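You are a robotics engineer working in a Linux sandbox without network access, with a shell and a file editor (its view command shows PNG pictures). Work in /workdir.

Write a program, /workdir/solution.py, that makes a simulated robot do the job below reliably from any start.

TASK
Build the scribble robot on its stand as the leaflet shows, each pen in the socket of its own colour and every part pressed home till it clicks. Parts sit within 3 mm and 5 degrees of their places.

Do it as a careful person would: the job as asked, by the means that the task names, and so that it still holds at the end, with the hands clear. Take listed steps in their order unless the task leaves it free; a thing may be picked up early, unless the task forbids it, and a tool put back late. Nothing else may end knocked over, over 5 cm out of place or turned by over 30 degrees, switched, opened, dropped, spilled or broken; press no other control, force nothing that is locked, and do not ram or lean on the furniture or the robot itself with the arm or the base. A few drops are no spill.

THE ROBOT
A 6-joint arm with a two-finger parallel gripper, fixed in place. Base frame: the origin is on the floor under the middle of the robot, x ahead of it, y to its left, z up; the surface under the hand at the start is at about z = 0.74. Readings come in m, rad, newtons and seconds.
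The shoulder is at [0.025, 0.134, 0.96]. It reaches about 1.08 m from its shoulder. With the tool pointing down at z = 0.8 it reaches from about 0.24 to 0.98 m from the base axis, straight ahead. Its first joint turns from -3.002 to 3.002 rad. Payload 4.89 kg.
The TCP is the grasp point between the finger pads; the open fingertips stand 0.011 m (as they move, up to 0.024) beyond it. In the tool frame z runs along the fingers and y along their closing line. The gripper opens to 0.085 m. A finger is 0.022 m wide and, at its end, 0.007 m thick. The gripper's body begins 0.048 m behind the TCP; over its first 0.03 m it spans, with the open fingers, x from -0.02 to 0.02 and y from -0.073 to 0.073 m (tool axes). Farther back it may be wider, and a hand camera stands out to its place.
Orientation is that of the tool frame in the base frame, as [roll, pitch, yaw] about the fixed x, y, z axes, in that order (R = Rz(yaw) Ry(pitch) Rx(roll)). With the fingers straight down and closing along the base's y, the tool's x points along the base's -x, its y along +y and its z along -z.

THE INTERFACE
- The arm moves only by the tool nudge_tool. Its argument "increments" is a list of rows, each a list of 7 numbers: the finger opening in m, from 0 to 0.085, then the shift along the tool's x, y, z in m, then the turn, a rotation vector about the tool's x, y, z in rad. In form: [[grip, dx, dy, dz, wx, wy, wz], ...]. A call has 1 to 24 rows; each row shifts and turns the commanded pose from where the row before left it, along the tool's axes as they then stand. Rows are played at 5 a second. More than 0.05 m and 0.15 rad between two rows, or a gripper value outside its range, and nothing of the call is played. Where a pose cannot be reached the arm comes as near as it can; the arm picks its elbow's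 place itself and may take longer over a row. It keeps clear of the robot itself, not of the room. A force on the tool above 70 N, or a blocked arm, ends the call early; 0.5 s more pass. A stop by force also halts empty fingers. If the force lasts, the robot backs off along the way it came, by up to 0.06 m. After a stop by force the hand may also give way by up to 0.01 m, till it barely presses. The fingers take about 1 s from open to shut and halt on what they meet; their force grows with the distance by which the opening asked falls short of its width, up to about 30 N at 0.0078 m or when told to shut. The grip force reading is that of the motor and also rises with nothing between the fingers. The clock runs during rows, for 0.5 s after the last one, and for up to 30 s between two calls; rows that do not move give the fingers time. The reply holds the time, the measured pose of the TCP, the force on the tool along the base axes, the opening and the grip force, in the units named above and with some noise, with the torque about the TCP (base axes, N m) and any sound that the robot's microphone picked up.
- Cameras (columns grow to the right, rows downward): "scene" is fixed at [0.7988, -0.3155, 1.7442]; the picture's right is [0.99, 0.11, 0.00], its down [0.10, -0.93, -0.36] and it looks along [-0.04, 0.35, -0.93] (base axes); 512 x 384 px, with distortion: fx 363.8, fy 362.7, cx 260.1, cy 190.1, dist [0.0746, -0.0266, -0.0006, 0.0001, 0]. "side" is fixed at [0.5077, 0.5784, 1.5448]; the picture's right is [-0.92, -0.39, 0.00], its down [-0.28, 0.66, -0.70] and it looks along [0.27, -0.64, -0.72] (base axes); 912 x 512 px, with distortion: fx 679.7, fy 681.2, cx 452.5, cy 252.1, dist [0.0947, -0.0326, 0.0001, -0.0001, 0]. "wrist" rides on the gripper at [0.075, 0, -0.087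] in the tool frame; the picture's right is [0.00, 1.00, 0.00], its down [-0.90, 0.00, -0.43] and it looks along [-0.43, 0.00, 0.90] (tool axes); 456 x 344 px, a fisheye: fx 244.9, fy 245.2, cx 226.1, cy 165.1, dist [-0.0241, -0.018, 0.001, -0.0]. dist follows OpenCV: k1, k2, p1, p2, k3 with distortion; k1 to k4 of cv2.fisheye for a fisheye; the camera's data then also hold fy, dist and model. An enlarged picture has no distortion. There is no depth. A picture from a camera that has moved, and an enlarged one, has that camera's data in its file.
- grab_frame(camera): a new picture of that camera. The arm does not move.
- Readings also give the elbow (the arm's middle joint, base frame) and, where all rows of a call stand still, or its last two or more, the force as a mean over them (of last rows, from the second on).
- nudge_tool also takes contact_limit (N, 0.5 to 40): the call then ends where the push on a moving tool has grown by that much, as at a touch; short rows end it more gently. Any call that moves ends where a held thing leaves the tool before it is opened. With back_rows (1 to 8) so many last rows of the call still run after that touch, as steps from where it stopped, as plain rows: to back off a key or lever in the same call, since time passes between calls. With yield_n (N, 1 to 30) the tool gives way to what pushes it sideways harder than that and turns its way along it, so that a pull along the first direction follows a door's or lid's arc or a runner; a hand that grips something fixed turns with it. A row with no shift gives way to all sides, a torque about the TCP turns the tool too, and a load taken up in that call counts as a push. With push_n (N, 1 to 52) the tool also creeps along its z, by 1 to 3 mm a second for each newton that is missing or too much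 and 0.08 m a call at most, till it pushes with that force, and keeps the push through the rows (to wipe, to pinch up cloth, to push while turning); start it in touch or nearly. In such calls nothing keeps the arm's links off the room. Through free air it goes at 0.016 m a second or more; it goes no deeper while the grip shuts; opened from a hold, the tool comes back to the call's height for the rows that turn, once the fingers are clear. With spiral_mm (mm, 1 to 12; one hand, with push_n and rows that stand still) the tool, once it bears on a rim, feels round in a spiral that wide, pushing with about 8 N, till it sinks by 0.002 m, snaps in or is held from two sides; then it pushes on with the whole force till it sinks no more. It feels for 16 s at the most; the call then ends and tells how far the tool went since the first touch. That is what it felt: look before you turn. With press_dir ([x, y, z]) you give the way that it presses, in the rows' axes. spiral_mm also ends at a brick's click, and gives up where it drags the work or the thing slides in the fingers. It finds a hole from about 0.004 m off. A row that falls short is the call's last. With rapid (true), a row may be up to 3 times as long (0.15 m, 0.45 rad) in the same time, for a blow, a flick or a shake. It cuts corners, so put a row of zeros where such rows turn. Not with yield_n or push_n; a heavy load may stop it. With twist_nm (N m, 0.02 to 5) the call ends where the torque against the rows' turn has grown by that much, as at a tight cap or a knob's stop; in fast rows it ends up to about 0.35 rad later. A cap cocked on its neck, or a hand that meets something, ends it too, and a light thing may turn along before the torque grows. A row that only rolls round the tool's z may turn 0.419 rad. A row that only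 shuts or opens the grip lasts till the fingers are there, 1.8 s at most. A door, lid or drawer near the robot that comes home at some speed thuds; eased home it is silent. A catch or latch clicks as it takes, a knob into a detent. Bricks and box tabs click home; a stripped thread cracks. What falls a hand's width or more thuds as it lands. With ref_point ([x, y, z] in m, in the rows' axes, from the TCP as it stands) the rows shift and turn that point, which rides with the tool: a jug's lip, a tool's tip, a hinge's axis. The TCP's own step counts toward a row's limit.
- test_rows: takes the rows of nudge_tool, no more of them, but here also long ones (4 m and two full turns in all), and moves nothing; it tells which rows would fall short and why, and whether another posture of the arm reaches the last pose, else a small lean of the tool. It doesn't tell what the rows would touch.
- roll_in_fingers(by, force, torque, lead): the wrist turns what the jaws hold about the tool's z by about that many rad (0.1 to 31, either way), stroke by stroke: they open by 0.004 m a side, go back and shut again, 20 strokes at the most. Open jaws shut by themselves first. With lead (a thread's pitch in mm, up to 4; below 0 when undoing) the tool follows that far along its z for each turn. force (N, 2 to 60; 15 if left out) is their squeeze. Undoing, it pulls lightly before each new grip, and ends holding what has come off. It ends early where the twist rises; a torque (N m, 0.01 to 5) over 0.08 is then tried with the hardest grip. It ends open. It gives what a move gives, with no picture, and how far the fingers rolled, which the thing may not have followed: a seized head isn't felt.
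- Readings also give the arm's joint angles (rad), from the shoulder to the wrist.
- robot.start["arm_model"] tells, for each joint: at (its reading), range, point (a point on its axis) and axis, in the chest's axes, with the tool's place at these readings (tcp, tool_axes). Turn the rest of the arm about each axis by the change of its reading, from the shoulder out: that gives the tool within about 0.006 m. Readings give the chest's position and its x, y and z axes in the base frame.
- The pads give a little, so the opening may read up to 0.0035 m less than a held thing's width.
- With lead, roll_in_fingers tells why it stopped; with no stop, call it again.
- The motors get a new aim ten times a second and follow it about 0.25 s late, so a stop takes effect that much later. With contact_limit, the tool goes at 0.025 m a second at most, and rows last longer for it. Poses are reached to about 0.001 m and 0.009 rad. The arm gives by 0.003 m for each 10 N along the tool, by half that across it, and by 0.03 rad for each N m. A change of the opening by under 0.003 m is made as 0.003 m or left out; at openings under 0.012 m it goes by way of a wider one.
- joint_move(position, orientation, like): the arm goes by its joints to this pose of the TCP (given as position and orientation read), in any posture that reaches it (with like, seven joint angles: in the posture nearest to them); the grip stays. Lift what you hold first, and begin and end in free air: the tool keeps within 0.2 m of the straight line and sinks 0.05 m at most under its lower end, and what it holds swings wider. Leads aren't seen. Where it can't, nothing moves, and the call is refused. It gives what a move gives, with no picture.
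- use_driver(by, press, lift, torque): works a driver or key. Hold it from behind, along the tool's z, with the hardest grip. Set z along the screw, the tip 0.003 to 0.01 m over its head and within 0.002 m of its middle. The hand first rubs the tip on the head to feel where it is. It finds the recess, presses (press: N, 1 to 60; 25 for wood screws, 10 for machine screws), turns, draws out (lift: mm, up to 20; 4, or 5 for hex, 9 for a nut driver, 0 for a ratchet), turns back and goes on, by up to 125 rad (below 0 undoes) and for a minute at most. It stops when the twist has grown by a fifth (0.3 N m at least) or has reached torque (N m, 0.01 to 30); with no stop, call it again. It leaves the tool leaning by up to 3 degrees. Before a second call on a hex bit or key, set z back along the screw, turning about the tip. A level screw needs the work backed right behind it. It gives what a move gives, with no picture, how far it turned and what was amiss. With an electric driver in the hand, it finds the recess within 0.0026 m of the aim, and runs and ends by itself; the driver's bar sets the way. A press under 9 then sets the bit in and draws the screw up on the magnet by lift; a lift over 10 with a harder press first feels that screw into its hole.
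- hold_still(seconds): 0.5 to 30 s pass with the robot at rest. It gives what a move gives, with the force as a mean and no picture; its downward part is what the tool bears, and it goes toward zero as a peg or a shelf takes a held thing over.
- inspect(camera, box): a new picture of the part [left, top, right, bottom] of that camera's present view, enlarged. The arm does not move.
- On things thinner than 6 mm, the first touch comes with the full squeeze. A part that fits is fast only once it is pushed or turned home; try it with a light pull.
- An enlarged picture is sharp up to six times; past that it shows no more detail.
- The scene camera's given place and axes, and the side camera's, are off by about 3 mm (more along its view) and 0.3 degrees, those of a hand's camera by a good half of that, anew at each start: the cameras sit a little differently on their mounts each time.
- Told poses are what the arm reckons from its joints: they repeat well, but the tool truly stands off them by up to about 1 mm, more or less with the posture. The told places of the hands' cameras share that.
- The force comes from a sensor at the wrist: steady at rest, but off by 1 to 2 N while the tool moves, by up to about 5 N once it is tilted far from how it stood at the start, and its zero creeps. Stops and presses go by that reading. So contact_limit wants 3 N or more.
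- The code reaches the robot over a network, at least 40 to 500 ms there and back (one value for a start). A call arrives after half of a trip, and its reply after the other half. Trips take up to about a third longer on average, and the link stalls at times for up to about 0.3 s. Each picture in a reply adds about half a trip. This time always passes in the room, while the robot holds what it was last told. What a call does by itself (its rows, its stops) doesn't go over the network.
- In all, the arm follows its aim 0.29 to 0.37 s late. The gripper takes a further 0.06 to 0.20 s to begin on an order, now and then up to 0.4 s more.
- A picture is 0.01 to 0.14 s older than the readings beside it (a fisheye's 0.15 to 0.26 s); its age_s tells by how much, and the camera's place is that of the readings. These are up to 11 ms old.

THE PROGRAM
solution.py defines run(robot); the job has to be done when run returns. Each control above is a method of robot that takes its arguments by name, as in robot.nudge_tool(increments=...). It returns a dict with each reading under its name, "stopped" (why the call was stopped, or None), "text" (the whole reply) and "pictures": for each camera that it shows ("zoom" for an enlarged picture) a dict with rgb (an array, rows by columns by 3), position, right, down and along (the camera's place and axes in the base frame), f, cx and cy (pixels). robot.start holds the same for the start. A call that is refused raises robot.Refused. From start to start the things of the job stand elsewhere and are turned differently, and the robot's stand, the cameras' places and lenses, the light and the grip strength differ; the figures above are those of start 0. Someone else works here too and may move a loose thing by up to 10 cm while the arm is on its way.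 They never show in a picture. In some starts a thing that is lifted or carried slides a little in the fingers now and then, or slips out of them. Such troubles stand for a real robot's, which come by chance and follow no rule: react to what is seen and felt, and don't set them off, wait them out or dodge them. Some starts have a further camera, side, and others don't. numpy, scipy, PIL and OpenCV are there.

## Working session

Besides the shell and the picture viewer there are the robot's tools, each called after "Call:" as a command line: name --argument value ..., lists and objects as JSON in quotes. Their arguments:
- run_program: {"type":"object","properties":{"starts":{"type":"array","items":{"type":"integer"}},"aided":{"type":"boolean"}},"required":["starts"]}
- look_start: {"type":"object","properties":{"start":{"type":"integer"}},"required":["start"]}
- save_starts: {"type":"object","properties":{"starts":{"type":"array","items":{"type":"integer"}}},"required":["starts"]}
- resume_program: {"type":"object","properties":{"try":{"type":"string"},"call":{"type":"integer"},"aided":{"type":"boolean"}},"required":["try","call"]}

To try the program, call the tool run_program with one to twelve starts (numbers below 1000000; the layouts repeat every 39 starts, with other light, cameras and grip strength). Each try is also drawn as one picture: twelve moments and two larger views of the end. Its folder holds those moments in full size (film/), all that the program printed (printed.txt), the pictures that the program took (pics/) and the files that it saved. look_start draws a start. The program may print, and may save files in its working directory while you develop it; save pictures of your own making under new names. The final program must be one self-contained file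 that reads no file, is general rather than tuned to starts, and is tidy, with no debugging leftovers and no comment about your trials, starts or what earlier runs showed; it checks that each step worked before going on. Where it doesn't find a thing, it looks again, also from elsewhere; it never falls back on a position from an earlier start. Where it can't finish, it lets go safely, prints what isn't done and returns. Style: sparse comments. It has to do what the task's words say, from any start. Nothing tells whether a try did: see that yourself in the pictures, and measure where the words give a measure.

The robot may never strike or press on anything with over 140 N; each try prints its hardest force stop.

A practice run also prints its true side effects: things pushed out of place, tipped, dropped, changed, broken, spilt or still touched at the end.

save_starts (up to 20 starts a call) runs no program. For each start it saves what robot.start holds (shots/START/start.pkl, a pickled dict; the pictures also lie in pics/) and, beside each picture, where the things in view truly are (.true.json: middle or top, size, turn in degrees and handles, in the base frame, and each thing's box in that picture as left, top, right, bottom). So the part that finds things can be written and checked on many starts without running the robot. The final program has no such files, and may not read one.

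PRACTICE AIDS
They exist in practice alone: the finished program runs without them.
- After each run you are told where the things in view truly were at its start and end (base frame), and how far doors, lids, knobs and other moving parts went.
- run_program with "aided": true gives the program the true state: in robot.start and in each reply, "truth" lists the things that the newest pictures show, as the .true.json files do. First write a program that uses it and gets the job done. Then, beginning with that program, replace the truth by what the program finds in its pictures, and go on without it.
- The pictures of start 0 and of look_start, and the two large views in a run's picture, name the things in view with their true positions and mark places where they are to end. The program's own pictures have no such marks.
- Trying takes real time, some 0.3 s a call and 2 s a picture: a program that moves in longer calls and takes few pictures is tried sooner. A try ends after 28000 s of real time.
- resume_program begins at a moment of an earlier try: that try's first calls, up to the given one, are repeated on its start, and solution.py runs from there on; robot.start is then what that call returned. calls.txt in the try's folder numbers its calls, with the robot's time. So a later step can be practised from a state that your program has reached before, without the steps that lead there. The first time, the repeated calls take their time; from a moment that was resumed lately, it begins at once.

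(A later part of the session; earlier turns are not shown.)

```bash
cd /workdir && f=runs/021_start25/trace.txt; n=$(grep -n "#114 EXAMINE" $f | cut -d: -f1); sed -n "$n,+26p" $f | sed 's/  */ /g' | cut -c1-135;  f=runs/021_start32/trace.txt; echo; n=$(grep -n "#105 EXAMINE" $f | cut -d: -f1); sed -n "$n,+34p" $f | sed 's/  */ /g' | cut -c1-135
```

```text
 #114 EXAMINE [165. 5. 11.] 0.76/0.84 0.57/0.35 0.56/0.32 0.75/0.84 score 0.79 [165.09 -3.82 19.79] axis [0.01 0.91 0.42] cpu 3.7
 plan direct w 26.5 40.5 tips [ 0. 4.9 34.6] tilt 10/55 back 45 out [0. 0. 0.] cpu 1.6
 #115 battery sc 0.77 sh 0.86 on board [164.36 -33.51 6.15] [-65.3 0.3 -0.3]
 t556 5 F [0.9, 0.1, 0.0] gap 40.8 
 #116 grip 0.70/0.72 0.76/0.84 d [ 0.29 -0.08 -0.07] [ 0.4 -0. 0.2] 
 t560 12 [164.63 -93.44 -24.71] [-64.7 0.5 -0.3] F [0.9, -0.5, -0.9] gap 26.4 
== insert battery t560 call 292
 t562 [164.62 -93.44 53.59] [-64.7 0.4 -0.3] F [0.5, -0.5, 0.0] gap 0.0 !STOP stopped in row 5: the held thing left the tool; the comma
!! TROUBLE in insert it slipped out of the fingers
== locate_deck t562 call 293
 #118 deck sc 0.66 sh 0.97 d [-0.09 0.64 -0.83] [-0.1 0. 3.4]
== fetch battery t569 call 297
== search battery t569 call 297
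 #122 EXAMINE [165. 5. 11.] 0.59/0.34 0.59/0.34 0.74/0.83 0.74/0.73 score 0.79 [166.23 -4.58 19.08] axis [-0.03 0.92 0.39] cpu 5.8
 plan direct w 26.5 40.5 tips [ 0. 4.9 34.6] tilt 12/55 back 45 out [0. 0. 0.] cpu 1.4
 #123 battery sc 0.78 sh 0.78 on board [167.02 -34.85 6.22] [-66.9 -1.7 1.1]
 t604 5 F [0.7, -0.9, -0.2] gap 40.0 
 #124 grip 0.71/0.83 0.76/0.79 d [-0.78 -0.16 0. ] [-0. 0.2 0.1] 
 t609 12 [165.75 -95.49 -24.23] [-66.7 -1.3 0.9] F [0.9, -0.4, -1.0] gap 26.4 
== insert battery t609 call 313
 t616 [-0.71 0.64 63.85] [ 0.1 -0. -0.1] F [-4.2, 3.8, -1.8] gap 26.4 
 #125 deck sc 0.28 sh 0.88 d [ 1. -0.04 0.12] [ 0. -0. 1.3]
 #126 grip 0.86/0.96 0.86/0.89 d [-0.03 0.13 -0.07] [-0. 0. -0.] 
 t619 [-0.61 0.94 26.42] [-0.1 -0.1 -0.4] F [-4.4, 4.0, -1.5] gap 26.4 
 #127 deck sc 0.24 sh 0.67 d [0.16 0.1 0.08] [-0. -0. 0.2]
 #128 grip 0.84/0.90 0.85/0.89 d [-0.01 0.05 -0.15] [-0. 0.1 0. ] 
 t621 [-0.79 0.93 23.31] [-0. 0. -0.] F [-4.2, 4.4, -1.4] gap 26.4 

 #105 EXAMINE [190. 5. 29.] 0.64/0.63 0.54/0.28 0.55/0.39 0.55/0.28 score 0.63 [192.68 3.74 21.04] axis [-0.8 0.53 0.28] cpu 3.0
 plan direct w 17.5 31.5 tips [-3.4 -0. 27.1] tilt 39/35 back 45 out [0. 0. 0.] cpu 8.3
 #106 battery sc 0.66 sh 0.76 on board [217.44 -14.1 11.8 ] [-28.3 -68.4 -21.1]
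 t522 5 F [1.0, -1.7, -1.8] gap 31.2 
 #107 grip 0.61/0.64 0.68/0.57 d [-0.27 0.97 -0.11] [0.3 0.1 0.2] 
 t526 12 [-218.72 72.91 -20.74] [ 90.1 -36.8 128. ] F [0.9, -1.8, -2.8] gap 17.5 
== insert battery t526 call 284
 t536 [-0.32 0.59 61.74] [-0.1 -0.1 0.2] F [0.6, -2.0, -1.0] gap 17.3 
 #108 deck sc 0.60 sh 0.88 d [-0.05 -0.32 -0.07] [0.1 0.1 0. ]
 #109 grip 0.72/0.71 0.74/0.69 d [ 0.03 -0.09 -0.07] [-0.1 -0.1 0.5] 
 t539 [-1.11 0.23 25.18] [0.2 0.3 0.2] F [0.4, -1.8, -0.8] gap 17.3 
 #110 deck sc 0.42 sh 0.92 d [0.08 0.33 0.19] [0.1 0. 0. ]
 #111 grip 0.68/0.71 0.70/0.76 d [-0.78 0.08 -0.55] [-0.2 -1.5 -0.5] 
 t541 [-0.57 0.45 22.15] [-0.1 0.3 0.2] F [0.4, -1.9, -0.5] gap 17.3 
 t542 [ 0.07 -0.18 21.94] [-0.1 0.3 0.2] F [0.6, -2.3, -1.0] gap 17.3 
 t544 4 [-0.44 -0.81 15.14] [-0.1 0.3 0.2] F [0.5, -1.8, -0.7] gap 17.3 touch
 t546 13 [-1.14 -0.33 -1.53] [-0.2 0.4 0.4] F [1.3, -2.9, 0.8] gap 17.3 touch
 t548 19 [-1.16 -0.33 -1.5 ] [-0.3 0.5 0.3] F [0.9, -2.5, 1.8] gap 17.3 touch
 t550 25 [-1.28 -0.32 -1.81] [-0.2 0.9 0.3] F [-1.9, -3.1, 21.5] gap 17.3 
 t552 31 [-1.88 -0.56 -1.89] [-0.3 1.8 0.2] F [-5.0, -3.3, 42.0] gap 17.3 
 t553 38 [-2.04 -0.61 -1.98] [-0.5 2.3 0.1] F [-3.4, -3.9, 61.3] gap 17.3 
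 #112 grip 0.67/0.75 0.67/0.86 d [ 1.19 0.07 -0.01] [ 0.1 -1.2 -0.1] 
!! TROUBLE in insert it did not click
== locate_deck t558 call 303
 #114 deck sc 0.68 sh 0.97 d [0.44 0.05 0.14] [-0. 0. 3.1]
== fetch battery t566 call 308
 plan direct w 17.5 31.5 tips [ 0. -0. 26.] tilt 1/0 back 45 out [0. 0. 0.] cpu 0.1
 #115 battery sc 0.72 sh 0.71 on board [ 0.1 61.11 57.25] [ 1.5 0.7 -179.7]
 plan direct w 17.5 31.5 tips [ 0. -0. 26.] tilt 1/0 back 45 out [0. 0. 0.] cpu 0.0
 #116 battery sc 0.65 sh 0.68 on board [ 0.17 61.12 57.21] [ 1.5 0.6 -179.8]
 t577 5 F [0.3, -0.5, -0.5] gap 31.2 
 #117 grip 0.71/0.81 0.79/0.97 d [-0.11 0.69 -1.19] [-0.1 -1. 0. ] !SLID battery
== insert battery t578 call 316
 t581 13 [-0.47 0.37 -3.14] [-0.5 -0.1 0.1] F [0.3, -0.3, 0.0] gap 17.3 touch
 t583 19 [-0.55 0.3 -3.24] [-0.5 -0.1 0.1] F [0.2, -0.4, 2.7] gap 17.3 touch
```

```bash
cd /workdir; ls; wc -l m/*.py; cat mk.sh; cat m/a_geom.py m/b_fit.py
```

```text
cal012.pkl
deckfit.pkl
ex.py
final.py
fitdeck.py
fitparts.py
m
m_old
mk.sh
mont.py
ortho0.py
ov.py
pics
runs
shots
show.py
solution.py
src
start0
t_col.py
t_deck.py
t_dims.py
t_find.py
t_green.py
t_grip.py
t_lib.py
t_paint.py
t_plan.py
t_survey.py
tr.py
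v
  242 m/a_geom.py
  196 m/b_fit.py
  208 m/c_kit.py
  123 m/d_arm.py
  174 m/e_room.py
  421 m/f_build.py
   29 m/x_drops.py
   17 m/x_hyst.py
   30 m/x_shapes.py
   29 m/y_drop.py
   97 m/z_dev.py
 1566 total
#!/bin/bash
cd /workdir; cat m/[a-f]_*.py > final.py
if [ "$1" = final ]; then cp final.py solution.py; else cat final.py m/z_dev.py "$@" > solution.py; fi
python3 -c "import ast;ast.parse(open('/workdir/solution.py').read())"
"""Builds the scribble robot. Lengths are in mm, poses are 4 x 4 matrices."""
from contextlib import suppress
from dataclasses import dataclass, replace
from functools import cached_property
from itertools import compress, islice, product

import cv2
import numpy as np
from numpy.linalg import inv, norm
from scipy.optimize import least_squares
from scipy.spatial import cKDTree
from scipy.spatial.transform import Rotation

UP = np.array([0.0, 0.0, 1.0])


# ---------------------------------------------------------------- poses

def pose(t=(0, 0, 0), w=(0, 0, 0)):
    T = np.eye(4)
    T[:3, :3] = Rotation.from_rotvec(np.array(w, float)).as_matrix()
    T[:3, 3] = t
    return T


def shift(x=0.0, y=0.0, z=0.0):
    return pose((x, y, z))


def turn(x=0.0, y=0.0, z=0.0):
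    return pose(w=(x, y, z))


def placed(T, t):
    T = T.copy()
    T[:3, 3] = t
    return T


def apply(T, points):
    return np.asarray(points, float) @ T[:3, :3].T + T[:3, 3]


def rotvec(T):
    return Rotation.from_matrix(T[:3, :3]).as_rotvec()


def about(point, T):
    return shift(*point) @ T @ shift(*-np.asarray(point))


def unit(v):
    return v / norm(v, axis=-1, keepdims=True)


def heading(T):
    return np.arctan2(T[1, 0], T[0, 0])


def lean(T):
    return np.arccos(np.clip(T[2, 2], -1, 1))


def upright(T):
    return pose(T[:3, 3], (0, 0, heading(T)))


def pointing_down(t, yaw, tilt=0.0):
    return pose(t, (0, 0, yaw)) @ turn(x=np.pi) @ turn(y=tilt)


def between(A, B, s):
    return placed(A @ pose(w=s * rotvec(inv(A) @ B)), A[:3, 3] + s * (B[:3, 3] - A[:3, 3]))


def line(A, B, step):
    return [between(A, B, s) for s in np.linspace(0, 1, int(norm(A[:3, 3] - B[:3, 3]) / step) + 2)]


def lattice(*axes):
    return np.stack(np.meshgrid(*axes, indexing="ij"), -1).reshape(-1, len(axes)).astype(float)


def span(reach, step):
    n = int(np.ceil(reach / step))
    return np.arange(-n, n + 1) * step


# ---------------------------------------------------------------- shapes

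def disc(r, n=32):
    a = (np.arange(n) + 0.5) * 2 * np.pi / n
    return r * np.stack([np.cos(a), np.sin(a)], 1)


def rect(a, b):
    return np.array([[a, b], [-a, b], [-a, -b], [a, -b]]) / 2


def flatted(r, half):
    a = np.linspace(-1, 1, 10) * np.arcsin(half / r)
    arc = r * np.stack([np.cos(a), np.sin(a)], 1)
    return np.vstack([arc, -arc])


class Solid:
    """A convex body lofted through outlines at rising heights, with marks on its top."""

    def __init__(self, rings, at=(0, 0), paint=None, marks=()):
        def lifted(outline, z):
            return np.c_[outline + at, np.full(len(outline), z)]

        def flat(x):
            return x.reshape(-1, 3)

        V = np.array([lifted(outline, z) for z, outline in rings])
        onward = np.roll(V, -1, 1)
        sides = unit(np.cross(onward[:-1] - V[:-1], V[1:] - V[:-1]))
        cap = np.broadcast_to(UP, V[:1].shape)
        faces = np.concatenate([-cap, sides, cap])
        edges = [np.stack([V, onward, faces[:-1], faces[1:]]),
                 np.stack([V[:-1], V[1:], sides, np.roll(sides, 1, 1)])]
        for outline in marks:
            M = lifted(outline, rings[-1][0])
            edges.append(np.stack([M, np.roll(M, -1, 0), 0 * M + UP, 0 * M + UP]))
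        self.a, self.b, self.left, self.right = np.hstack([e.reshape(4, -1, 3) for e in edges])
        self.sharp = (self.left * self.right).sum(1) < 0.85
        self.sharp[len(self.a) - sum(map(len, marks)):] = True
        self.normals = np.vstack([flat(sides), UP, -UP])
        self.offsets = np.r_[(flat(sides) * flat(V[:-1])).sum(1), V[-1, 0, 2], -V[0, 0, 2]]
        self.corners, self.paint, self.middle = flat(V), paint, flat(V).mean(0)
        self.radius = norm(self.corners - self.middle, axis=1).max()

    def hides(self, points, eye):
        hidden = (unit(points - eye) @ (self.middle - eye)) ** 2 > norm(self.middle - eye) ** 2 - self.radius ** 2
        near = points[hidden] @ self.normals.T - self.offsets + 0.05
        far = eye @ self.normals.T - self.offsets + 0.05
        t = near / (near - far + 1e-12)
        enter = np.where(near > 0, np.where(far > 0, 2, t), 0).max(1)
        leave = np.where((near <= 0) & (far > 0), t, 1).min(1)
        hidden[hidden] = enter < leave
        return hidden

    def outline(self, eye, gap):
        """Evenly spaced points, and their directions, on the edges that face the eye."""
        front1 = ((eye - self.a) * self.left).sum(1) > 0
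        front2 = ((eye - self.a) * self.right).sum(1) > 0
        shown = (front1 != front2) | (self.sharp & front1)
        return self.on_edges(shown, gap)

    def on_edges(self, chosen, gap):
        a, along = self.a[chosen], (self.b - self.a)[chosen]
        length = norm(along, axis=1)
        ends = np.cumsum(length)
        s = np.arange(gap / 2, length.sum(), gap)
        i = np.searchsorted(ends, s)
        direction = along[i] / length[i, None]
        return a[i] + direction * (s - ends[i] + length[i])[:, None], direction

    @cached_property
    def skin(self):
        """Points spread over the surface, and the outward normal at each."""
        low, high = self.corners.min(0), self.corners.max(0)
        step = np.clip(norm(high - low) / 14, 0.8, 4)
        P = lattice(*[np.linspace(a, b, int((b - a) / step) + 3)[1:-1] for a, b in zip(low, high)])
        height = P @ self.normals.T - self.offsets
        face, height = height.argmax(1), height.max(1)
        keep = (height < 0) & (height > -1.2 * step)
        N = self.normals[face[keep]]
        return P[keep] - N * height[keep, None], N

    @cached_property
    def surface(self):
        P = np.vstack([self.on_edges(self.sharp, 1.5)[0], self.skin[0], self.corners])
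        return P[np.unique(np.round(P / 2), axis=0, return_index=True)[1]]


def cylinder(r, z0, z1, bevel=0.0, **more):
    top = [(z1, disc(r - bevel))] if bevel else []
    return Solid([(z0, disc(r)), (z1 - bevel, disc(r))] + top, **more)


def lathe(*profile, **more):
    return Solid([(z, disc(r)) for z, r in profile], **more)


def block(a, b, z0, z1, bevel=0.0, **more):
    top = [(z1, rect(a - 2 * bevel, b - 2 * bevel))] if bevel else []
    return Solid([(z0, rect(a, b)), (z1 - bevel, rect(a, b))] + top, **more)


def corners(solids):
    return np.vstack([s.corners for s in solids])


def surface(bodies):
    """Points all over some bodies; a body is a list of solids with its pose."""
    return np.vstack([apply(T, s.surface) for solids, T in bodies for s in solids])


def unhidden(points, eye, bodies, own=None):
    free = np.ones(len(points), bool)
    for solids, T in bodies:
        back = inv(T)
        P, E = apply(back, points), apply(back, eye)
        for solid in solids:
            if solid is not own and free.any():
                free[free] = ~solid.hides(P[free], E)
    return free


def visible_edges(solids, T, eye, gap, blockers):
    found = []
    for solid in solids:
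        edge = np.stack(solid.outline(apply(inv(T), eye), gap))
        found.append(edge[:, unhidden(apply(T, edge[0]), eye, [(solids, T)], solid)])
    edges = np.hstack(found)
    return edges[:, unhidden(apply(T, edges[0]), eye, blockers)]


def visible_paint(solids, T, eye, blockers, count=24):
    found = []
    for solid in solids:
        if solid.paint:
            P, N = solid.skin
            P = P[(unit(apply(inv(T), eye) - P) * N).sum(1) > 0.35]
            P = P[np.random.default_rng(0).permutation(len(P))[:3 * count]]
            P = P[unhidden(apply(T, P), eye, [(solids, T), *blockers], solid)]
            if len(P) > 2:
                found.append((solid.paint, P[:count]))
    return found


def distance_to_boxes(points, boxes, T):
    """How far the nearest point is from boxes at pose T, each given by its low and high corner."""
    P = apply(inv(T), points)
    P = P[((P > boxes.min((0, 1)) - 5) & (P < boxes.max((0, 1)) + 5)).all(1)][:, None]
    return np.maximum(boxes[:, 0] - P, P - boxes[:, 1]).max(2).min(initial=5)


def box_corners(boxes):
    return (boxes[:, :1] + lattice([0, 1], [0, 1], [0, 1]) * (boxes[:, 1:] - boxes[:, :1])).reshape(-1, 3)

# ---------------------------------------------------------------- pictures

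def sample(image, q):
    flat = np.asarray(q, "f4").reshape(-1, 2)
    rows = np.pad(flat, ((0, -len(flat) % 1024), (0, 0))).reshape(-1, 1024, 2)
    values = cv2.remap(image, rows, None, cv2.INTER_LINEAR).reshape(-1, *image.shape[2:])
    return values[:len(flat)].reshape(*q.shape[:-1], *image.shape[2:])


# hue from and to (degrees), saturation from and to, brightness from and to
PAINTS = {
    "board": (85, 130, 0.2, 0.7, 0.1, 2), "wood": (20, 55, 0.15, 0.55, 0.3, 2),
    "white": (-99, 400, -1, 0.22, 0.33, 2), "black": (-99, 400, -1, 2, -1, 0.36),
    "red": (-15, 14, 0.38, 2, 0.12, 2), "orange": (14, 35, 0.54, 2, 0.15, 2),
    "yellow": (36, 62, 0.6, 2, 0.15, 2), "green": (133, 160, 0.33, 2, 0.1, 2),
    "teal": (159, 202, 0.3, 2, 0.1, 2), "blue": (206, 240, 0.38, 2, 0.12, 2),
    "purple": (248, 305, 0.28, 2, 0.12, 2),
}


def camera_pose(picture):
    T = np.eye(4)
    T[:3] = np.array([picture[k] for k in ("right", "down", "along", "position")], float).T
    T[:3, 3] *= 1000
    return T


class View:
    """A picture, with the camera's pose, its colour balance and the bodies in front of it."""

    def __init__(self, picture, T=None, balance=1.0, blockers=()):
        self.picture, self.balance, self.blockers = picture, balance, list(blockers)
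        self.T = camera_pose(picture) if T is None else T
        self.rgb = picture["rgb"].astype("f4")
        self.size = np.array(self.rgb.shape[1::-1])
        self.maps = {}

    @property
    def eye(self):
        return self.T[:3, 3]

    def project(self, points):
        c = self.picture
        q = apply(inv(self.T), points)
        depth = np.maximum(q[..., 2], 1e-3)
        x, y = q[..., 0] / depth, q[..., 1] / depth
        if c.get("model") == "fisheye":
            r = np.hypot(x, y) + 1e-12
            a = np.arctan(r)
            s = a * np.polyval([*c["dist"][::-1], 1], a * a) / r
            x, y = x * s, y * s
        elif "dist" in c:
            k1, k2, _, _, k3 = c["dist"]
            s = np.polyval([k3, k2, k1, 1], np.minimum(x * x + y * y, 1.5))
            x, y = x * s, y * s
        return np.stack([c["f"] * x + c["cx"], c.get("fy", c["f"]) * y + c["cy"]], -1)

    def shows(self, q):
        return ((q > 3) & (q < self.size - 4)).all(-1)

    def pixels_per_mm(self, point):
        return self.picture["f"] / max(apply(inv(self.T), point)[2], 1.0)

    def across(self, points, directions):
        """Where edge points lie in the picture, and the edges' normals there."""
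        q = self.project(points)
        n = (self.project(points + 0.1 * directions) - q)[:, ::-1] * [1, -1]
        return q, n / (norm(n, axis=1, keepdims=True) + 1e-12)

    @cached_property
    def smooth(self):
        return cv2.GaussianBlur(self.rgb, (0, 0), 0.7)

    @cached_property
    def hsv(self):
        hsv = cv2.cvtColor((self.smooth * self.balance / 255).astype("f4"), cv2.COLOR_RGB2HSV)
        hsv[..., 0] = (hsv[..., 0] + 30) % 360 - 30
        return hsv

    def paint(self, name):
        """How well each pixel fits a paint, from 0 to 1."""
        if name not in self.maps:
            low, high = np.reshape(PAINTS[name], (3, 2)).T
            inside = np.minimum(self.hsv - low, high - self.hsv) / (8, 0.12, 0.1) + 0.5
            self.maps[name] = np.clip(inside, 0, 1).prod(2).astype("f4")
        return self.maps[name]

    def blobs(self, paint, near, known):
        """Where a paint shows in small patches that are none of the known bodies."""
        share, zoom = self.paint(paint).copy(), self.pixels_per_mm(near)
        for solids, T in known:
            for solid in solids:
                P = apply(T, solid.middle + (solid.corners - solid.middle) * (1 + 3 / solid.radius))
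                if apply(inv(self.T), P)[:, 2].min() > 20:
                    cv2.fillConvexPoly(share, cv2.convexHull(self.project(P).astype("i4")), 0)
        return cv2.GaussianBlur(share, (0, 0), 5 * zoom) - cv2.GaussianBlur(share, (0, 0), 30 * zoom)

    def edge_maps(self, scale):
        """The strength of edges in eight directions, from 0 to 1, in a shrunken picture."""
        if scale not in self.maps:
            small = cv2.resize(self.rgb, None, fx=scale, fy=scale, interpolation=cv2.INTER_AREA)
            gy, gx = np.gradient(cv2.GaussianBlur(small, (0, 0), 0.7), axis=(0, 1))
            g = np.array([norm(gx * np.cos(a) + gy * np.sin(a), axis=2) for a in np.arange(8) * np.pi / 8])
            g = np.maximum(g - np.roll(g, 4, 0), 0)
            self.maps[scale] = (g / (g + 10)).astype("f4")
        return self.maps[scale]

    def paint_met(self, solids, T, offsets):
        shares = [sample(self.paint(name), self.project(apply(T, P) + offsets[:, None])).mean(1)
                  for name, P in visible_paint(solids, T, self.eye, self.blockers)]
        return np.mean(shares or [np.zeros(len(offsets))], 0)

    def edges_met(self, solids, T, offsets, scale):
        gap = 3 / (scale * self.pixels_per_mm(apply(T, solids[0].middle)))
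        P, D = visible_edges(solids, T, self.eye, gap, self.blockers)
        if len(P) < 8:
            return np.zeros(len(offsets))
        every = max(1, len(P) // 150)
        P, D = apply(T, P[::every]), D[::every] @ T[:3, :3].T
        n = self.across(P, D)[1]
        way = np.round(np.arctan2(n[:, 1], n[:, 0]) * 8 / np.pi).astype(int) % 8
        q = (self.project(P + offsets[:, None]) + 0.5) * scale - 0.5
        return sum(sample(self.edge_maps(scale)[k], q[:, way == k]).sum(1) for k in set(way)) / len(P)

    def nearest_edges(self, q, n, reach):
        d = span(reach + 1.5, 0.5)
        line = q[:, None] + d[:, None] * n[:, None]
        side = n[:, None, ::-1] * [1, -1]
        profile = sum(sample(self.smooth, line + k * side) for k in (-1, 0, 1)) / 3
        g = norm(profile[:, 2:] - profile[:, :-2], axis=2)
        before, g, after, d = g[:, :-2], g[:, 1:-1], g[:, 2:], d[2:-2]
        merit = np.sqrt(g) * ((g >= before) & (g > after) & (g > 3)) * np.exp(-1.4 * (d / reach) ** 2)
        best = np.arange(len(q)), merit.argmax(1)
        before, g, after = before[best], g[best], after[best]
        offset = d[best[1]] + 0.25 * (before - after) / np.minimum(before - 2 * g + after, -1e-6)
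        weight = np.minimum(g / 12, 1) * (merit[best] > 0) * self.shows(q)
        return q + np.clip(offset, -reach - 1, reach + 1)[:, None] * n, weight


def match(views, solids, poses, offsets, step, painted=True):
    """The best of the poses, each tried at all offsets, by paint and edges; with its score."""
    middle, best = apply(poses[0], solids[0].middle), (poses[0], 0.0)
    scales = [min(1.0, 1.3 / (step * view.pixels_per_mm(middle))) for view in views]
    for T in poses:
        paint = np.ones(len(offsets))
        if painted:
            paint = np.mean([view.paint_met(solids, T, offsets) for view in views], 0)
        likely = np.flatnonzero(paint > 0.6 * max(paint.max(), best[1]))
        if len(likely):
            edges = [view.edges_met(solids, T, offsets[likely], scale) for view, scale in zip(views, scales)]
            score = np.sqrt(paint[likely] * np.mean(edges, 0))
            if score.max() > best[1]:
                best = shift(*offsets[likely[score.argmax()]]) @ T, float(score.max())
    return best


def fit(views, solids, T, sigma, reach, frame=None):
    """Lays the model's edges on the pictures'; gives the pose and the share of edges met.

    sigma says how far the pose may stray along and about the axes of frame.
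    """
    frame = T if frame is None else frame
    x, local, one = np.zeros(6), inv(frame) @ T, np.eye(6)

    def body(x):
        return frame @ pose(*np.reshape(x * sigma, (2, 3))) @ local

    for stage in range(7):
        rows, B = [], body(x)
        for view in views:
            zoom = view.pixels_per_mm(frame[:3, 3])
            pixels = [*np.geomspace(max(reach * zoom, 2.5), 2.5, 5), 2.0, 2.0][stage]
            P, D = visible_edges(solids, B, view.eye, 4 / zoom, view.blockers)
            q, n = view.across(apply(B, P), D @ B[:3, :3].T)
            shown = view.shows(q)
            if shown.sum() < 12:
                return T, 0.0
            P, n = P[shown], n[shown]
            q, weight = view.nearest_edges(q[shown], n, pixels)
            misses = [((view.project(apply(body(x + e), P)) - q) * n).sum(1) for e in (0, *1e-3 * one)]
            rows.append(np.c_[weight, np.full(len(P), pixels), np.transpose(misses)])
        weight, pixels, r, *varied = np.vstack(rows).T
        J, step = 1e3 * (varied - r).T, np.zeros(6)
        for _ in range(8):
            w = 0.1 * weight / (1 + ((r + J @ step) / (0.35 * pixels)) ** 2) ** 2
            step = -np.linalg.solve(J.T @ (J * w[:, None]) + one, J.T @ (w * r) + x)
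        x = x + step
    return body(x), float(np.mean((weight > 0.3) & (np.abs(r + J @ step) < 1.2)))


def from_above(view, paint, xs, ys, z):
    """A paint's map, drawn on a level grid at height z."""
    q = view.project(lattice(xs, ys, [z]).reshape(len(xs), len(ys), 3))
    return sample(view.paint(paint), q) * view.shows(q)
```

```bash
cd /workdir; cat m/c_kit.py m/d_arm.py
```

```text
# ---------------------------------------------------------------- the kit

TABLE = 740.0
BOARD = np.array([600.0, 290.0, 25.0])
ON_STAND = shift(0, 10, 59)     # the deck in the frame of the board's top
OVERHEAD = 122.0                # nothing on the board is higher than this
PEN_SOCKETS = {"purple": (-42, 42), "green": (42, 42), "blue": (42, -42), "red": (-42, -42)}

# The deck's frame lies on its top, with y toward the battery's socket.
DECK = [
    Solid([(-10, disc(75, 96)), (0, disc(75, 96))], paint="wood"),
    block(25.8, 20.8, 0, 13, marks=[rect(23.3, 18.3)]),
    block(32.3, 23.3, 0, 20, at=(0, 50), marks=[rect(29.8, 20.8)]),
    *[cylinder(7, 0, 11, at=(x, 0), paint="black", marks=[disc(4.2)]) for x in (-54, 54)],
    *[cylinder(7, 0, 11, at=(x, -52), paint="black", marks=[disc(3.45)]) for x in (-7, 7)],
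    *[cylinder(10.5, 0, 12, at=at, paint=c, marks=[disc(7.5)]) for c, at in PEN_SOCKETS.items()],
]
STAND = [*[block(25, 20, -59, -3, at=(x, 0)) for x in (-72.5, 72.5)],
         *[block(20, 25, -59, -3, at=(0, y)) for y in (-72.5, 72.5)]]


def finger_reach(gap):
    return np.sqrt(57 ** 2 - max(gap / 2 - 5, 0) ** 2) - 32.7


def fingers(gap):
    tip, solids = finger_reach(gap), []
    for side in (-1, 1):
        solids.append(block(22.6, 7.6, tip - 38, tip + 0.3, at=(0, side * (gap / 2 + 3.5))))
        solids.append(block(28, 40, -60, tip - 12, at=(0, side * (gap / 2 + 24))))
    return solids


def hand_boxes(narrow, wide):
    """Boxes round the hand and its camera in the tool's frame, for all openings between two."""
    tip, inner, y = finger_reach(narrow), narrow / 2, wide / 2
    finger = np.array([[(-11, inner, tip - 38), (11, y + 7, tip)],
                       [(-14, inner + 2, tip - 50), (14, y + 22, tip - 14)],
                       [(-20, inner + 2, -50), (20, y + 40, tip - 42)]])
    body = [[(-23, -75, -80), (23, 75, -46)], [(-48, -75, -200), (48, 75, -76)],
            [(40, -28, -128), (103, 28, -67)], [(-83, -38, -165), (-40, 38, -106)]]
    return np.sort(np.vstack([finger, finger * (1, -1, 1), body]), axis=1)


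@dataclass
class Grasp:
    tool: np.ndarray    # the tool's pose in the part's frame
    width: float
    opening: float


@dataclass
class Kind:
    solids: list        # in a frame that lies on the board while the part is in its holder
    turns: int          # how many turns about z look alike; 0 if it is round
    holds: list         # a point between the pads (x, z), the jaws' turn about z, the width there
    nose: float         # height of the end that goes in first
    depth: float        # how far that end goes in
    holder: list
    stands: bool = False
    play: float = 0.003     # how far it may lean in its holder

    @property
    def sides(self):
        """The ways it can lie: upright, on a flank, upside down, on an end."""
        sides = [turn(x=a * np.pi) for a in (0, 0.5, -0.5, 1)] + [turn(y=np.pi / 2)]
        return sides if self.turns else sides[:2]

    def alike(self, T):
        """A round part may be taken and put in at any turn about its axis."""
        if self.turns:
            return [T]
        level = np.arctan2(T[2, 1], T[2, 0]) if lean(T) > 0.3 else 0
        return [T @ turn(z=level + a) for a in sorted(np.radians(range(-150, 181, 30)), key=abs)]

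    @cached_property
    def grasps(self):
        """All grasps, the straight and deep ones first."""
        bites = (6, 0), (4, 0), (2, 0), (4, 3), (4, -3), (3, 6), (3, -6), (1.5, 6), (1.5, -6)
        tilts = np.radians(np.arange(-175, 181, 5))
        found = []
        for rank, (x, z, spin, width) in enumerate(self.holds):
            for side, tilt in lattice([0, np.pi] if self.turns else [0], tilts):
                hold = pointing_down((x, 0, z), spin + side, tilt)
                for deep, aside in bites:
                    tool = hold @ shift(aside, 0, deep - finger_reach(width))
                    cost = abs(tilt) + 0.3 * rank + 0.05 * side + 0.06 * (6 - deep) + 0.02 * abs(aside)
                    found += [(cost, Grasp(tool, width, width + 14)), (cost + 0.25, Grasp(tool, width, width + 7))]
        return [grasp for _, grasp in sorted(found, key=lambda f: f[0])]


CAN, CAN_END, CROSSWISE = flatted(10, 7.5), flatted(9.2, 6.7), np.pi / 2
MOTOR = Kind([
    Solid([(24.2, CAN), (25, CAN_END)], paint="white", marks=[disc(1.05, 12) + (x, 0) for x in (-6.2, 6.2)]),
    Solid([(5, CAN), (24.2, CAN)]), Solid([(0, CAN_END), (0.8, CAN), (5, CAN)]),
    cylinder(3, 25, 26.9), cylinder(1, 26.9, 34.1),
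], 2, [(0, 21.5, 0, 15), (0, 21.5, CROSSWISE, 20), (0, 13, 0, 15), (0, 13, CROSSWISE, 20)], 0, 13, [], True)
WEIGHT = Kind([
    cylinder(6, 10.6, 22.6, 1, paint="orange"), cylinder(6.5, 11.6, 22.6, 0.7, at=(17.9, 0), paint="yellow"),
    block(10.4, 11.9, 12.8, 20.5, at=(9.7, 0), paint="orange"),
], 1, [(0, 17.5, 0, 12), (9.2, 17, CROSSWISE, 30.4), (17.9, 17, 0, 13)], 10.6, 6.5,
    [cylinder(4, 0, 10.5, at=(x, 0)) for x in (0, 18)], True)
SWITCH = Kind([
    block(26, 16, 12.1, 24.5, 0.8, paint="white"), cylinder(5, 24.5, 28.5, 0.8, paint="red"),
    *[cylinder(2, 3, 12.1, at=(x, 0)) for x in (-7, 7)],
], 2, [(0, 19, 0, 16), (0, 19, CROSSWISE, 26)], 3, 8, [cylinder(7, 0, 11, at=(x, 0)) for x in (-7, 7)])
LAMP = Kind([
    cylinder(7, 10.8, 21.8, 0.6, paint="yellow"),
    lathe((21.8, 6.5), (26.5, 6.35), (30.3, 5.6), (30.9, 5.15), (33.5, 2.55), paint="yellow"),
    cylinder(2.75, 2.3, 10.8),
], 0, [(0, 18.5, 0, 14)], 2, 9, [cylinder(8.2, 0, 10.5)])
BATTERY = Kind([
    block(26.5, 17.5, 2.8, 48, 1.2, paint="teal"), *[cylinder(3.2, 0, 2.8, at=(x, 0)) for x in (-6.35, 6.35)],
], 2, [(0, 32, 0, 17.5), (0, 40, 0, 17.5), (0, 38, CROSSWISE, 26.5), (0, 20, CROSSWISE, 26.5)], 0, 20,
    [block(37.7, 28.7, 0, 10)], True)


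def pen(colour):
    return Kind([
        lathe((70, 8), (104, 8), (108, 7), paint=colour), cylinder(6, 40, 70, paint="white"),
        cylinder(6, 30, 40), lathe((0, 1.3), (18.2, 6), (30, 6)),
    ], 0, [(0, 88, 0, 16), (0, 98, 0, 16), (0, 52, 0, 12), (0, 30, 0, 12)], 0, 70,
        [cylinder(11.5, 0, 41.9)], play=0.04)


@dataclass(eq=False)
class Part:
    name: str
    kind: Kind
    seat: np.ndarray            # its place in the deck's frame
    T: np.ndarray = None        # where it lies; None while it is lost or in the hand
    home: np.ndarray = None     # its holder's place in the board's frame
    fitted: bool = False


def leaflet_steps():
    return [
        Part("motor", MOTOR, shift()),
        Part("weight", WEIGHT, shift(z=17)),
        Part("switch", SWITCH, shift(y=-52)),
        Part("first lamp", LAMP, shift(x=54)),
        Part("second lamp", LAMP, shift(x=-54)),
        Part("battery", BATTERY, shift(y=50)),
        *[Part(f"{c} pen", pen(c), shift(*at, -58)) for c, at in PEN_SOCKETS.items()],
    ]


# ---------------------------------------------------------------- finding things in pictures

def find_deck(view):
    """The deck is a wooden disc on the green board; its sockets tell how it is turned."""
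    z, cell = TABLE + BOARD[2] + ON_STAND[2, 3], 4
    xs, ys = np.arange(100, 1250, cell), np.arange(-750, 750, cell)
    r = norm(lattice(span(112, cell), span(112, cell)), axis=1).reshape(57, 57)

    def mean(paint, mask):
        return cv2.filter2D(from_above(view, paint, xs, ys, z), -1, mask / mask.sum())

    merit = mean("wood", r < 72) * mean("board", (r > 82) & (r < 112)) ** 2
    i, j = np.unravel_index(merit.argmax(), merit.shape)
    poses = [pose((xs[i], ys[j], z), (0, 0, a)) for a in np.radians(np.arange(0, 360, 6))]
    return match([view], DECK, poses, lattice(span(14, 2), span(14, 2), [0]), 2)


def peaks(points, merit, least, apart):
    """The points of most merit, the best first."""
    points, merit = points[merit > least], merit[merit > least]
    while len(points):
        best = points[merit.argmax()]
        yield best
        far = norm(points - best, axis=1) > apart
        points, merit = points[far], merit[far]


def find_standing(kind, view, board, known):
    """Poses on the board, with scores, at which a part of this kind seems to stand upright."""
    key = kind.solids[0]
    grid = lattice(span(BOARD[0] / 2, 2), span(BOARD[1] / 2, 2), [key.middle[2]])
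    grid = grid[norm(grid[:, :2] - ON_STAND[:2, 3], axis=1) > 90]
    merit = sample(view.blobs(key.paint, board[:3, 3], known), view.project(apply(board, grid)))
    yaws = np.radians(np.arange(-90, 360 / kind.turns - 90, 15)) if kind.turns else [0]
    for x, y, z in islice(peaks(grid, merit, 0.12, 22), 8):
        poses = [board @ pose((x, y, 0), (0, 0, a)) for a in yaws]
        T, score = match([view], kind.solids, poses, lattice(span(16, 1.3), span(16, 1.3), [0]), 1.3)
        ring = apply(T, np.c_[disc(28), np.full(32, z)])
        yield T, score * (1 - sample(view.paint(key.paint), view.project(ring)).mean()) ** 2


def find_lying(kind, views, spot):
    """The pose of a part whose paint shows at a spot, whichever way it lies; with a score."""
    solids, middle, found = kind.solids, kind.solids[0].middle, []
    cube = lattice(*[[-1, 0, 1]] * 3)
    for side in kind.sides:
        for half in (0, 180):
            yaws = np.radians(half + np.arange(0, 180, 15)) if kind.turns or lean(side) else [0]
            poses = [pose(spot, (0, 0, a)) @ side @ shift(*-middle) for a in yaws]
            found.append(match(views, solids, poses, lattice(*[span(12, 2.4)] * 3), 2.4))
    best = found[0][0], 0.0
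    for T, _ in sorted(found, key=lambda f: -f[1])[:4]:
        for angle, step in ((0.25, 1.8), (0.2, 1.4), (0.1, 1.0), (0.05, 0.6)):
            poses = [about(apply(T, middle), pose(w=angle * w)) @ T for w in cube if np.abs(w).sum() < 3]
            T, _ = match(views, solids, poses, lattice(*[span(2 * step, step)] * 3), step)
        T, share = fit(views, solids, T, (2, 2, 2, 0.06, 0.06, 0.06), 0.8, shift(*apply(T, middle)))
        score = np.sqrt(share * match(views, solids, [T], np.zeros((1, 3)), 0.5)[1])
        best = max(best, (T, score), key=lambda f: f[1])
    return best

# ---------------------------------------------------------------- the arm

class Trouble(Exception):
    """A step did not work and has to be taken up again."""


def tool_pose(reading):
    T = np.eye(4)
    T[:3, :3] = Rotation.from_euler("xyz", reading["orientation"]).as_matrix()
    return placed(T, np.array(reading["position"]) * 1000)


class Kinematics:
    def __init__(self, start):
        model, chest = start["arm_model"], np.array(start["chest axes"])
        self.used = norm(model["axis"], axis=1) > 0.5
        self.zero = np.array(model["at"])[self.used]
        self.limits = np.array(model["range"])[self.used].T
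        self.points = (np.array(model["point"])[self.used] @ chest + start["chest position"]) * 1000
        self.axes = np.array(model["axis"])[self.used] @ chest
        self.tool = tool_pose(start)

    def forward(self, q):
        T, points, axes = np.eye(4), [], []
        for point, axis, angle in zip(self.points, self.axes, q - self.zero):
            points.append(apply(T, point))
            axes.append(T[:3, :3] @ axis)
            T = T @ pose(point, axis * angle) @ shift(*-point)
        return T @ self.tool, np.array(points), np.array(axes)

    def wrist(self, q):
        """The middles of the three wrist joints in the tool's frame."""
        T, points, _ = self.forward(q)
        return apply(inv(T), points[3:])

    def solve(self, goal):
        """Joint angles for a pose in the arm's first posture; None if it is out of reach."""
        q = self.zero.copy()
        for _ in range(50):
            T, points, axes = self.forward(q)
            miss = np.r_[goal[:3, 3] - T[:3, 3], 300 * rotvec(goal @ inv(T))]
            if norm(miss) < 0.3:
                q[5] = (q[5] + np.pi) % (2 * np.pi) - np.pi
                inside = (q > self.limits[0] + 0.06).all() and (q < self.limits[1] - 0.06).all()
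                return q if inside and q[2] > 0.3 and np.sin(q[4]) * np.sin(self.zero[4]) > 0.3 else None
            J = np.c_[np.cross(axes, T[:3, 3] - points), 300 * axes].T
            step = J.T @ np.linalg.solve(J @ J.T + 100 * np.eye(6), miss)
            q += step * min(1, 0.4 / np.abs(step).max())
            q[2] = max(q[2], 0.05)
        return None


class Arm:
    """Keeps track of the commanded pose (aim) as well as the measured one (T)."""

    def __init__(self, robot):
        self.robot = robot
        self.kinematics = Kinematics(robot.start)
        self.clicks, self.opening, self.balance = 0, 85.0, 1.0
        self.take(robot.start)
        self.aim = self.T
        self.lens = robot.grab_frame(camera="wrist")["pictures"]["wrist"]
        self.told_mount = self.mount = inv(self.T) @ camera_pose(self.lens)

    def take(self, reading):
        self.T = tool_pose(reading)
        self.gap = reading["finger_gap"] * 1000
        self.force = np.array(reading["contact_force"])
        self.joints = np.array(reading["joint angles"])[self.kinematics.used]
        self.clicks += any("heard" in line and ("snap" in line or "click" in line)
                           for line in reading["text"].splitlines())
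        return not reading["stopped"]

    def nudge(self, steps, **options):
        rows = [[self.opening / 1000, *(S[:3, 3] / 1000).tolist(), *rotvec(S).tolist()] for S in steps]
        return self.take(self.robot.nudge_tool(increments=rows, **options))

    def move(self, *goals, speed=35.0, rest=0, **options):
        """Goes through the poses in straight lines; False if something stopped it."""
        path = [self.aim]
        for goal in goals:
            start = path[-1]
            rows = max(norm(goal[:3, 3] - start[:3, 3]) / speed, norm(rotvec(inv(start) @ goal)) / 0.13)
            rows = int(rows) + 1
            path += [between(start, goal, (i + 1) / rows) for i in range(rows)]
        path += path[-1:] * rest
        for i in range(0, len(path) - 1, 24):
            leg = path[i:i + 25]
            arrived = self.nudge([inv(A) @ B for A, B in zip(leg, leg[1:])], **options)
            self.aim = leg[-1]
            if not arrived:
                passed = [T for A, B in zip(leg, leg[1:]) for T in line(A, B, 0.2)]
                self.aim = min(passed, key=lambda T: norm(T[:3, 3] - self.T[:3, 3]))
                if "contact_limit" not in options or self.gap < 4:
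                    self.aim = self.T
                return False
        if not options and norm(self.force) < 4:
            if norm(self.aim[:3, 3] - self.T[:3, 3]) > 1.5:
                self.aim = placed(self.aim, self.T[:3, 3])
            if norm(rotvec(inv(self.aim) @ self.T)) > 0.015:
                self.aim = placed(self.T, self.aim[:3, 3])
        return True

    def jaws(self, opening):
        self.opening = opening
        self.nudge([np.eye(4)] * 2)

    def look(self, around=None, radius=0.0, blockers=()):
        """A picture of the wrist camera: the whole view, or an enlarged one round some points."""
        if around is None:
            reply = self.robot.grab_frame(camera="wrist")
        else:
            whole, around = View(self.lens, self.T @ self.mount), np.reshape(around, (-1, 3))
            q, margin = whole.project(around), radius * whole.pixels_per_mm(around.mean(0))
            middle = (q.min(0) + q.max(0)) / 2
            half = np.clip(np.ptp(q, axis=0).max() / 2 + margin, 38, 125)
            middle = np.clip(middle, half, whole.size - half)
            reply = self.robot.inspect(camera="wrist", box=[int(v) for v in (*middle - half, *middle + half)])
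        picture = reply["pictures"]["wrist" if around is None else "zoom"]
        self.T = placed(camera_pose(picture) @ inv(self.told_mount), self.T[:3, 3])
        return View(picture, self.T @ self.mount, self.balance, [(fingers(self.gap), self.T), *blockers])
```

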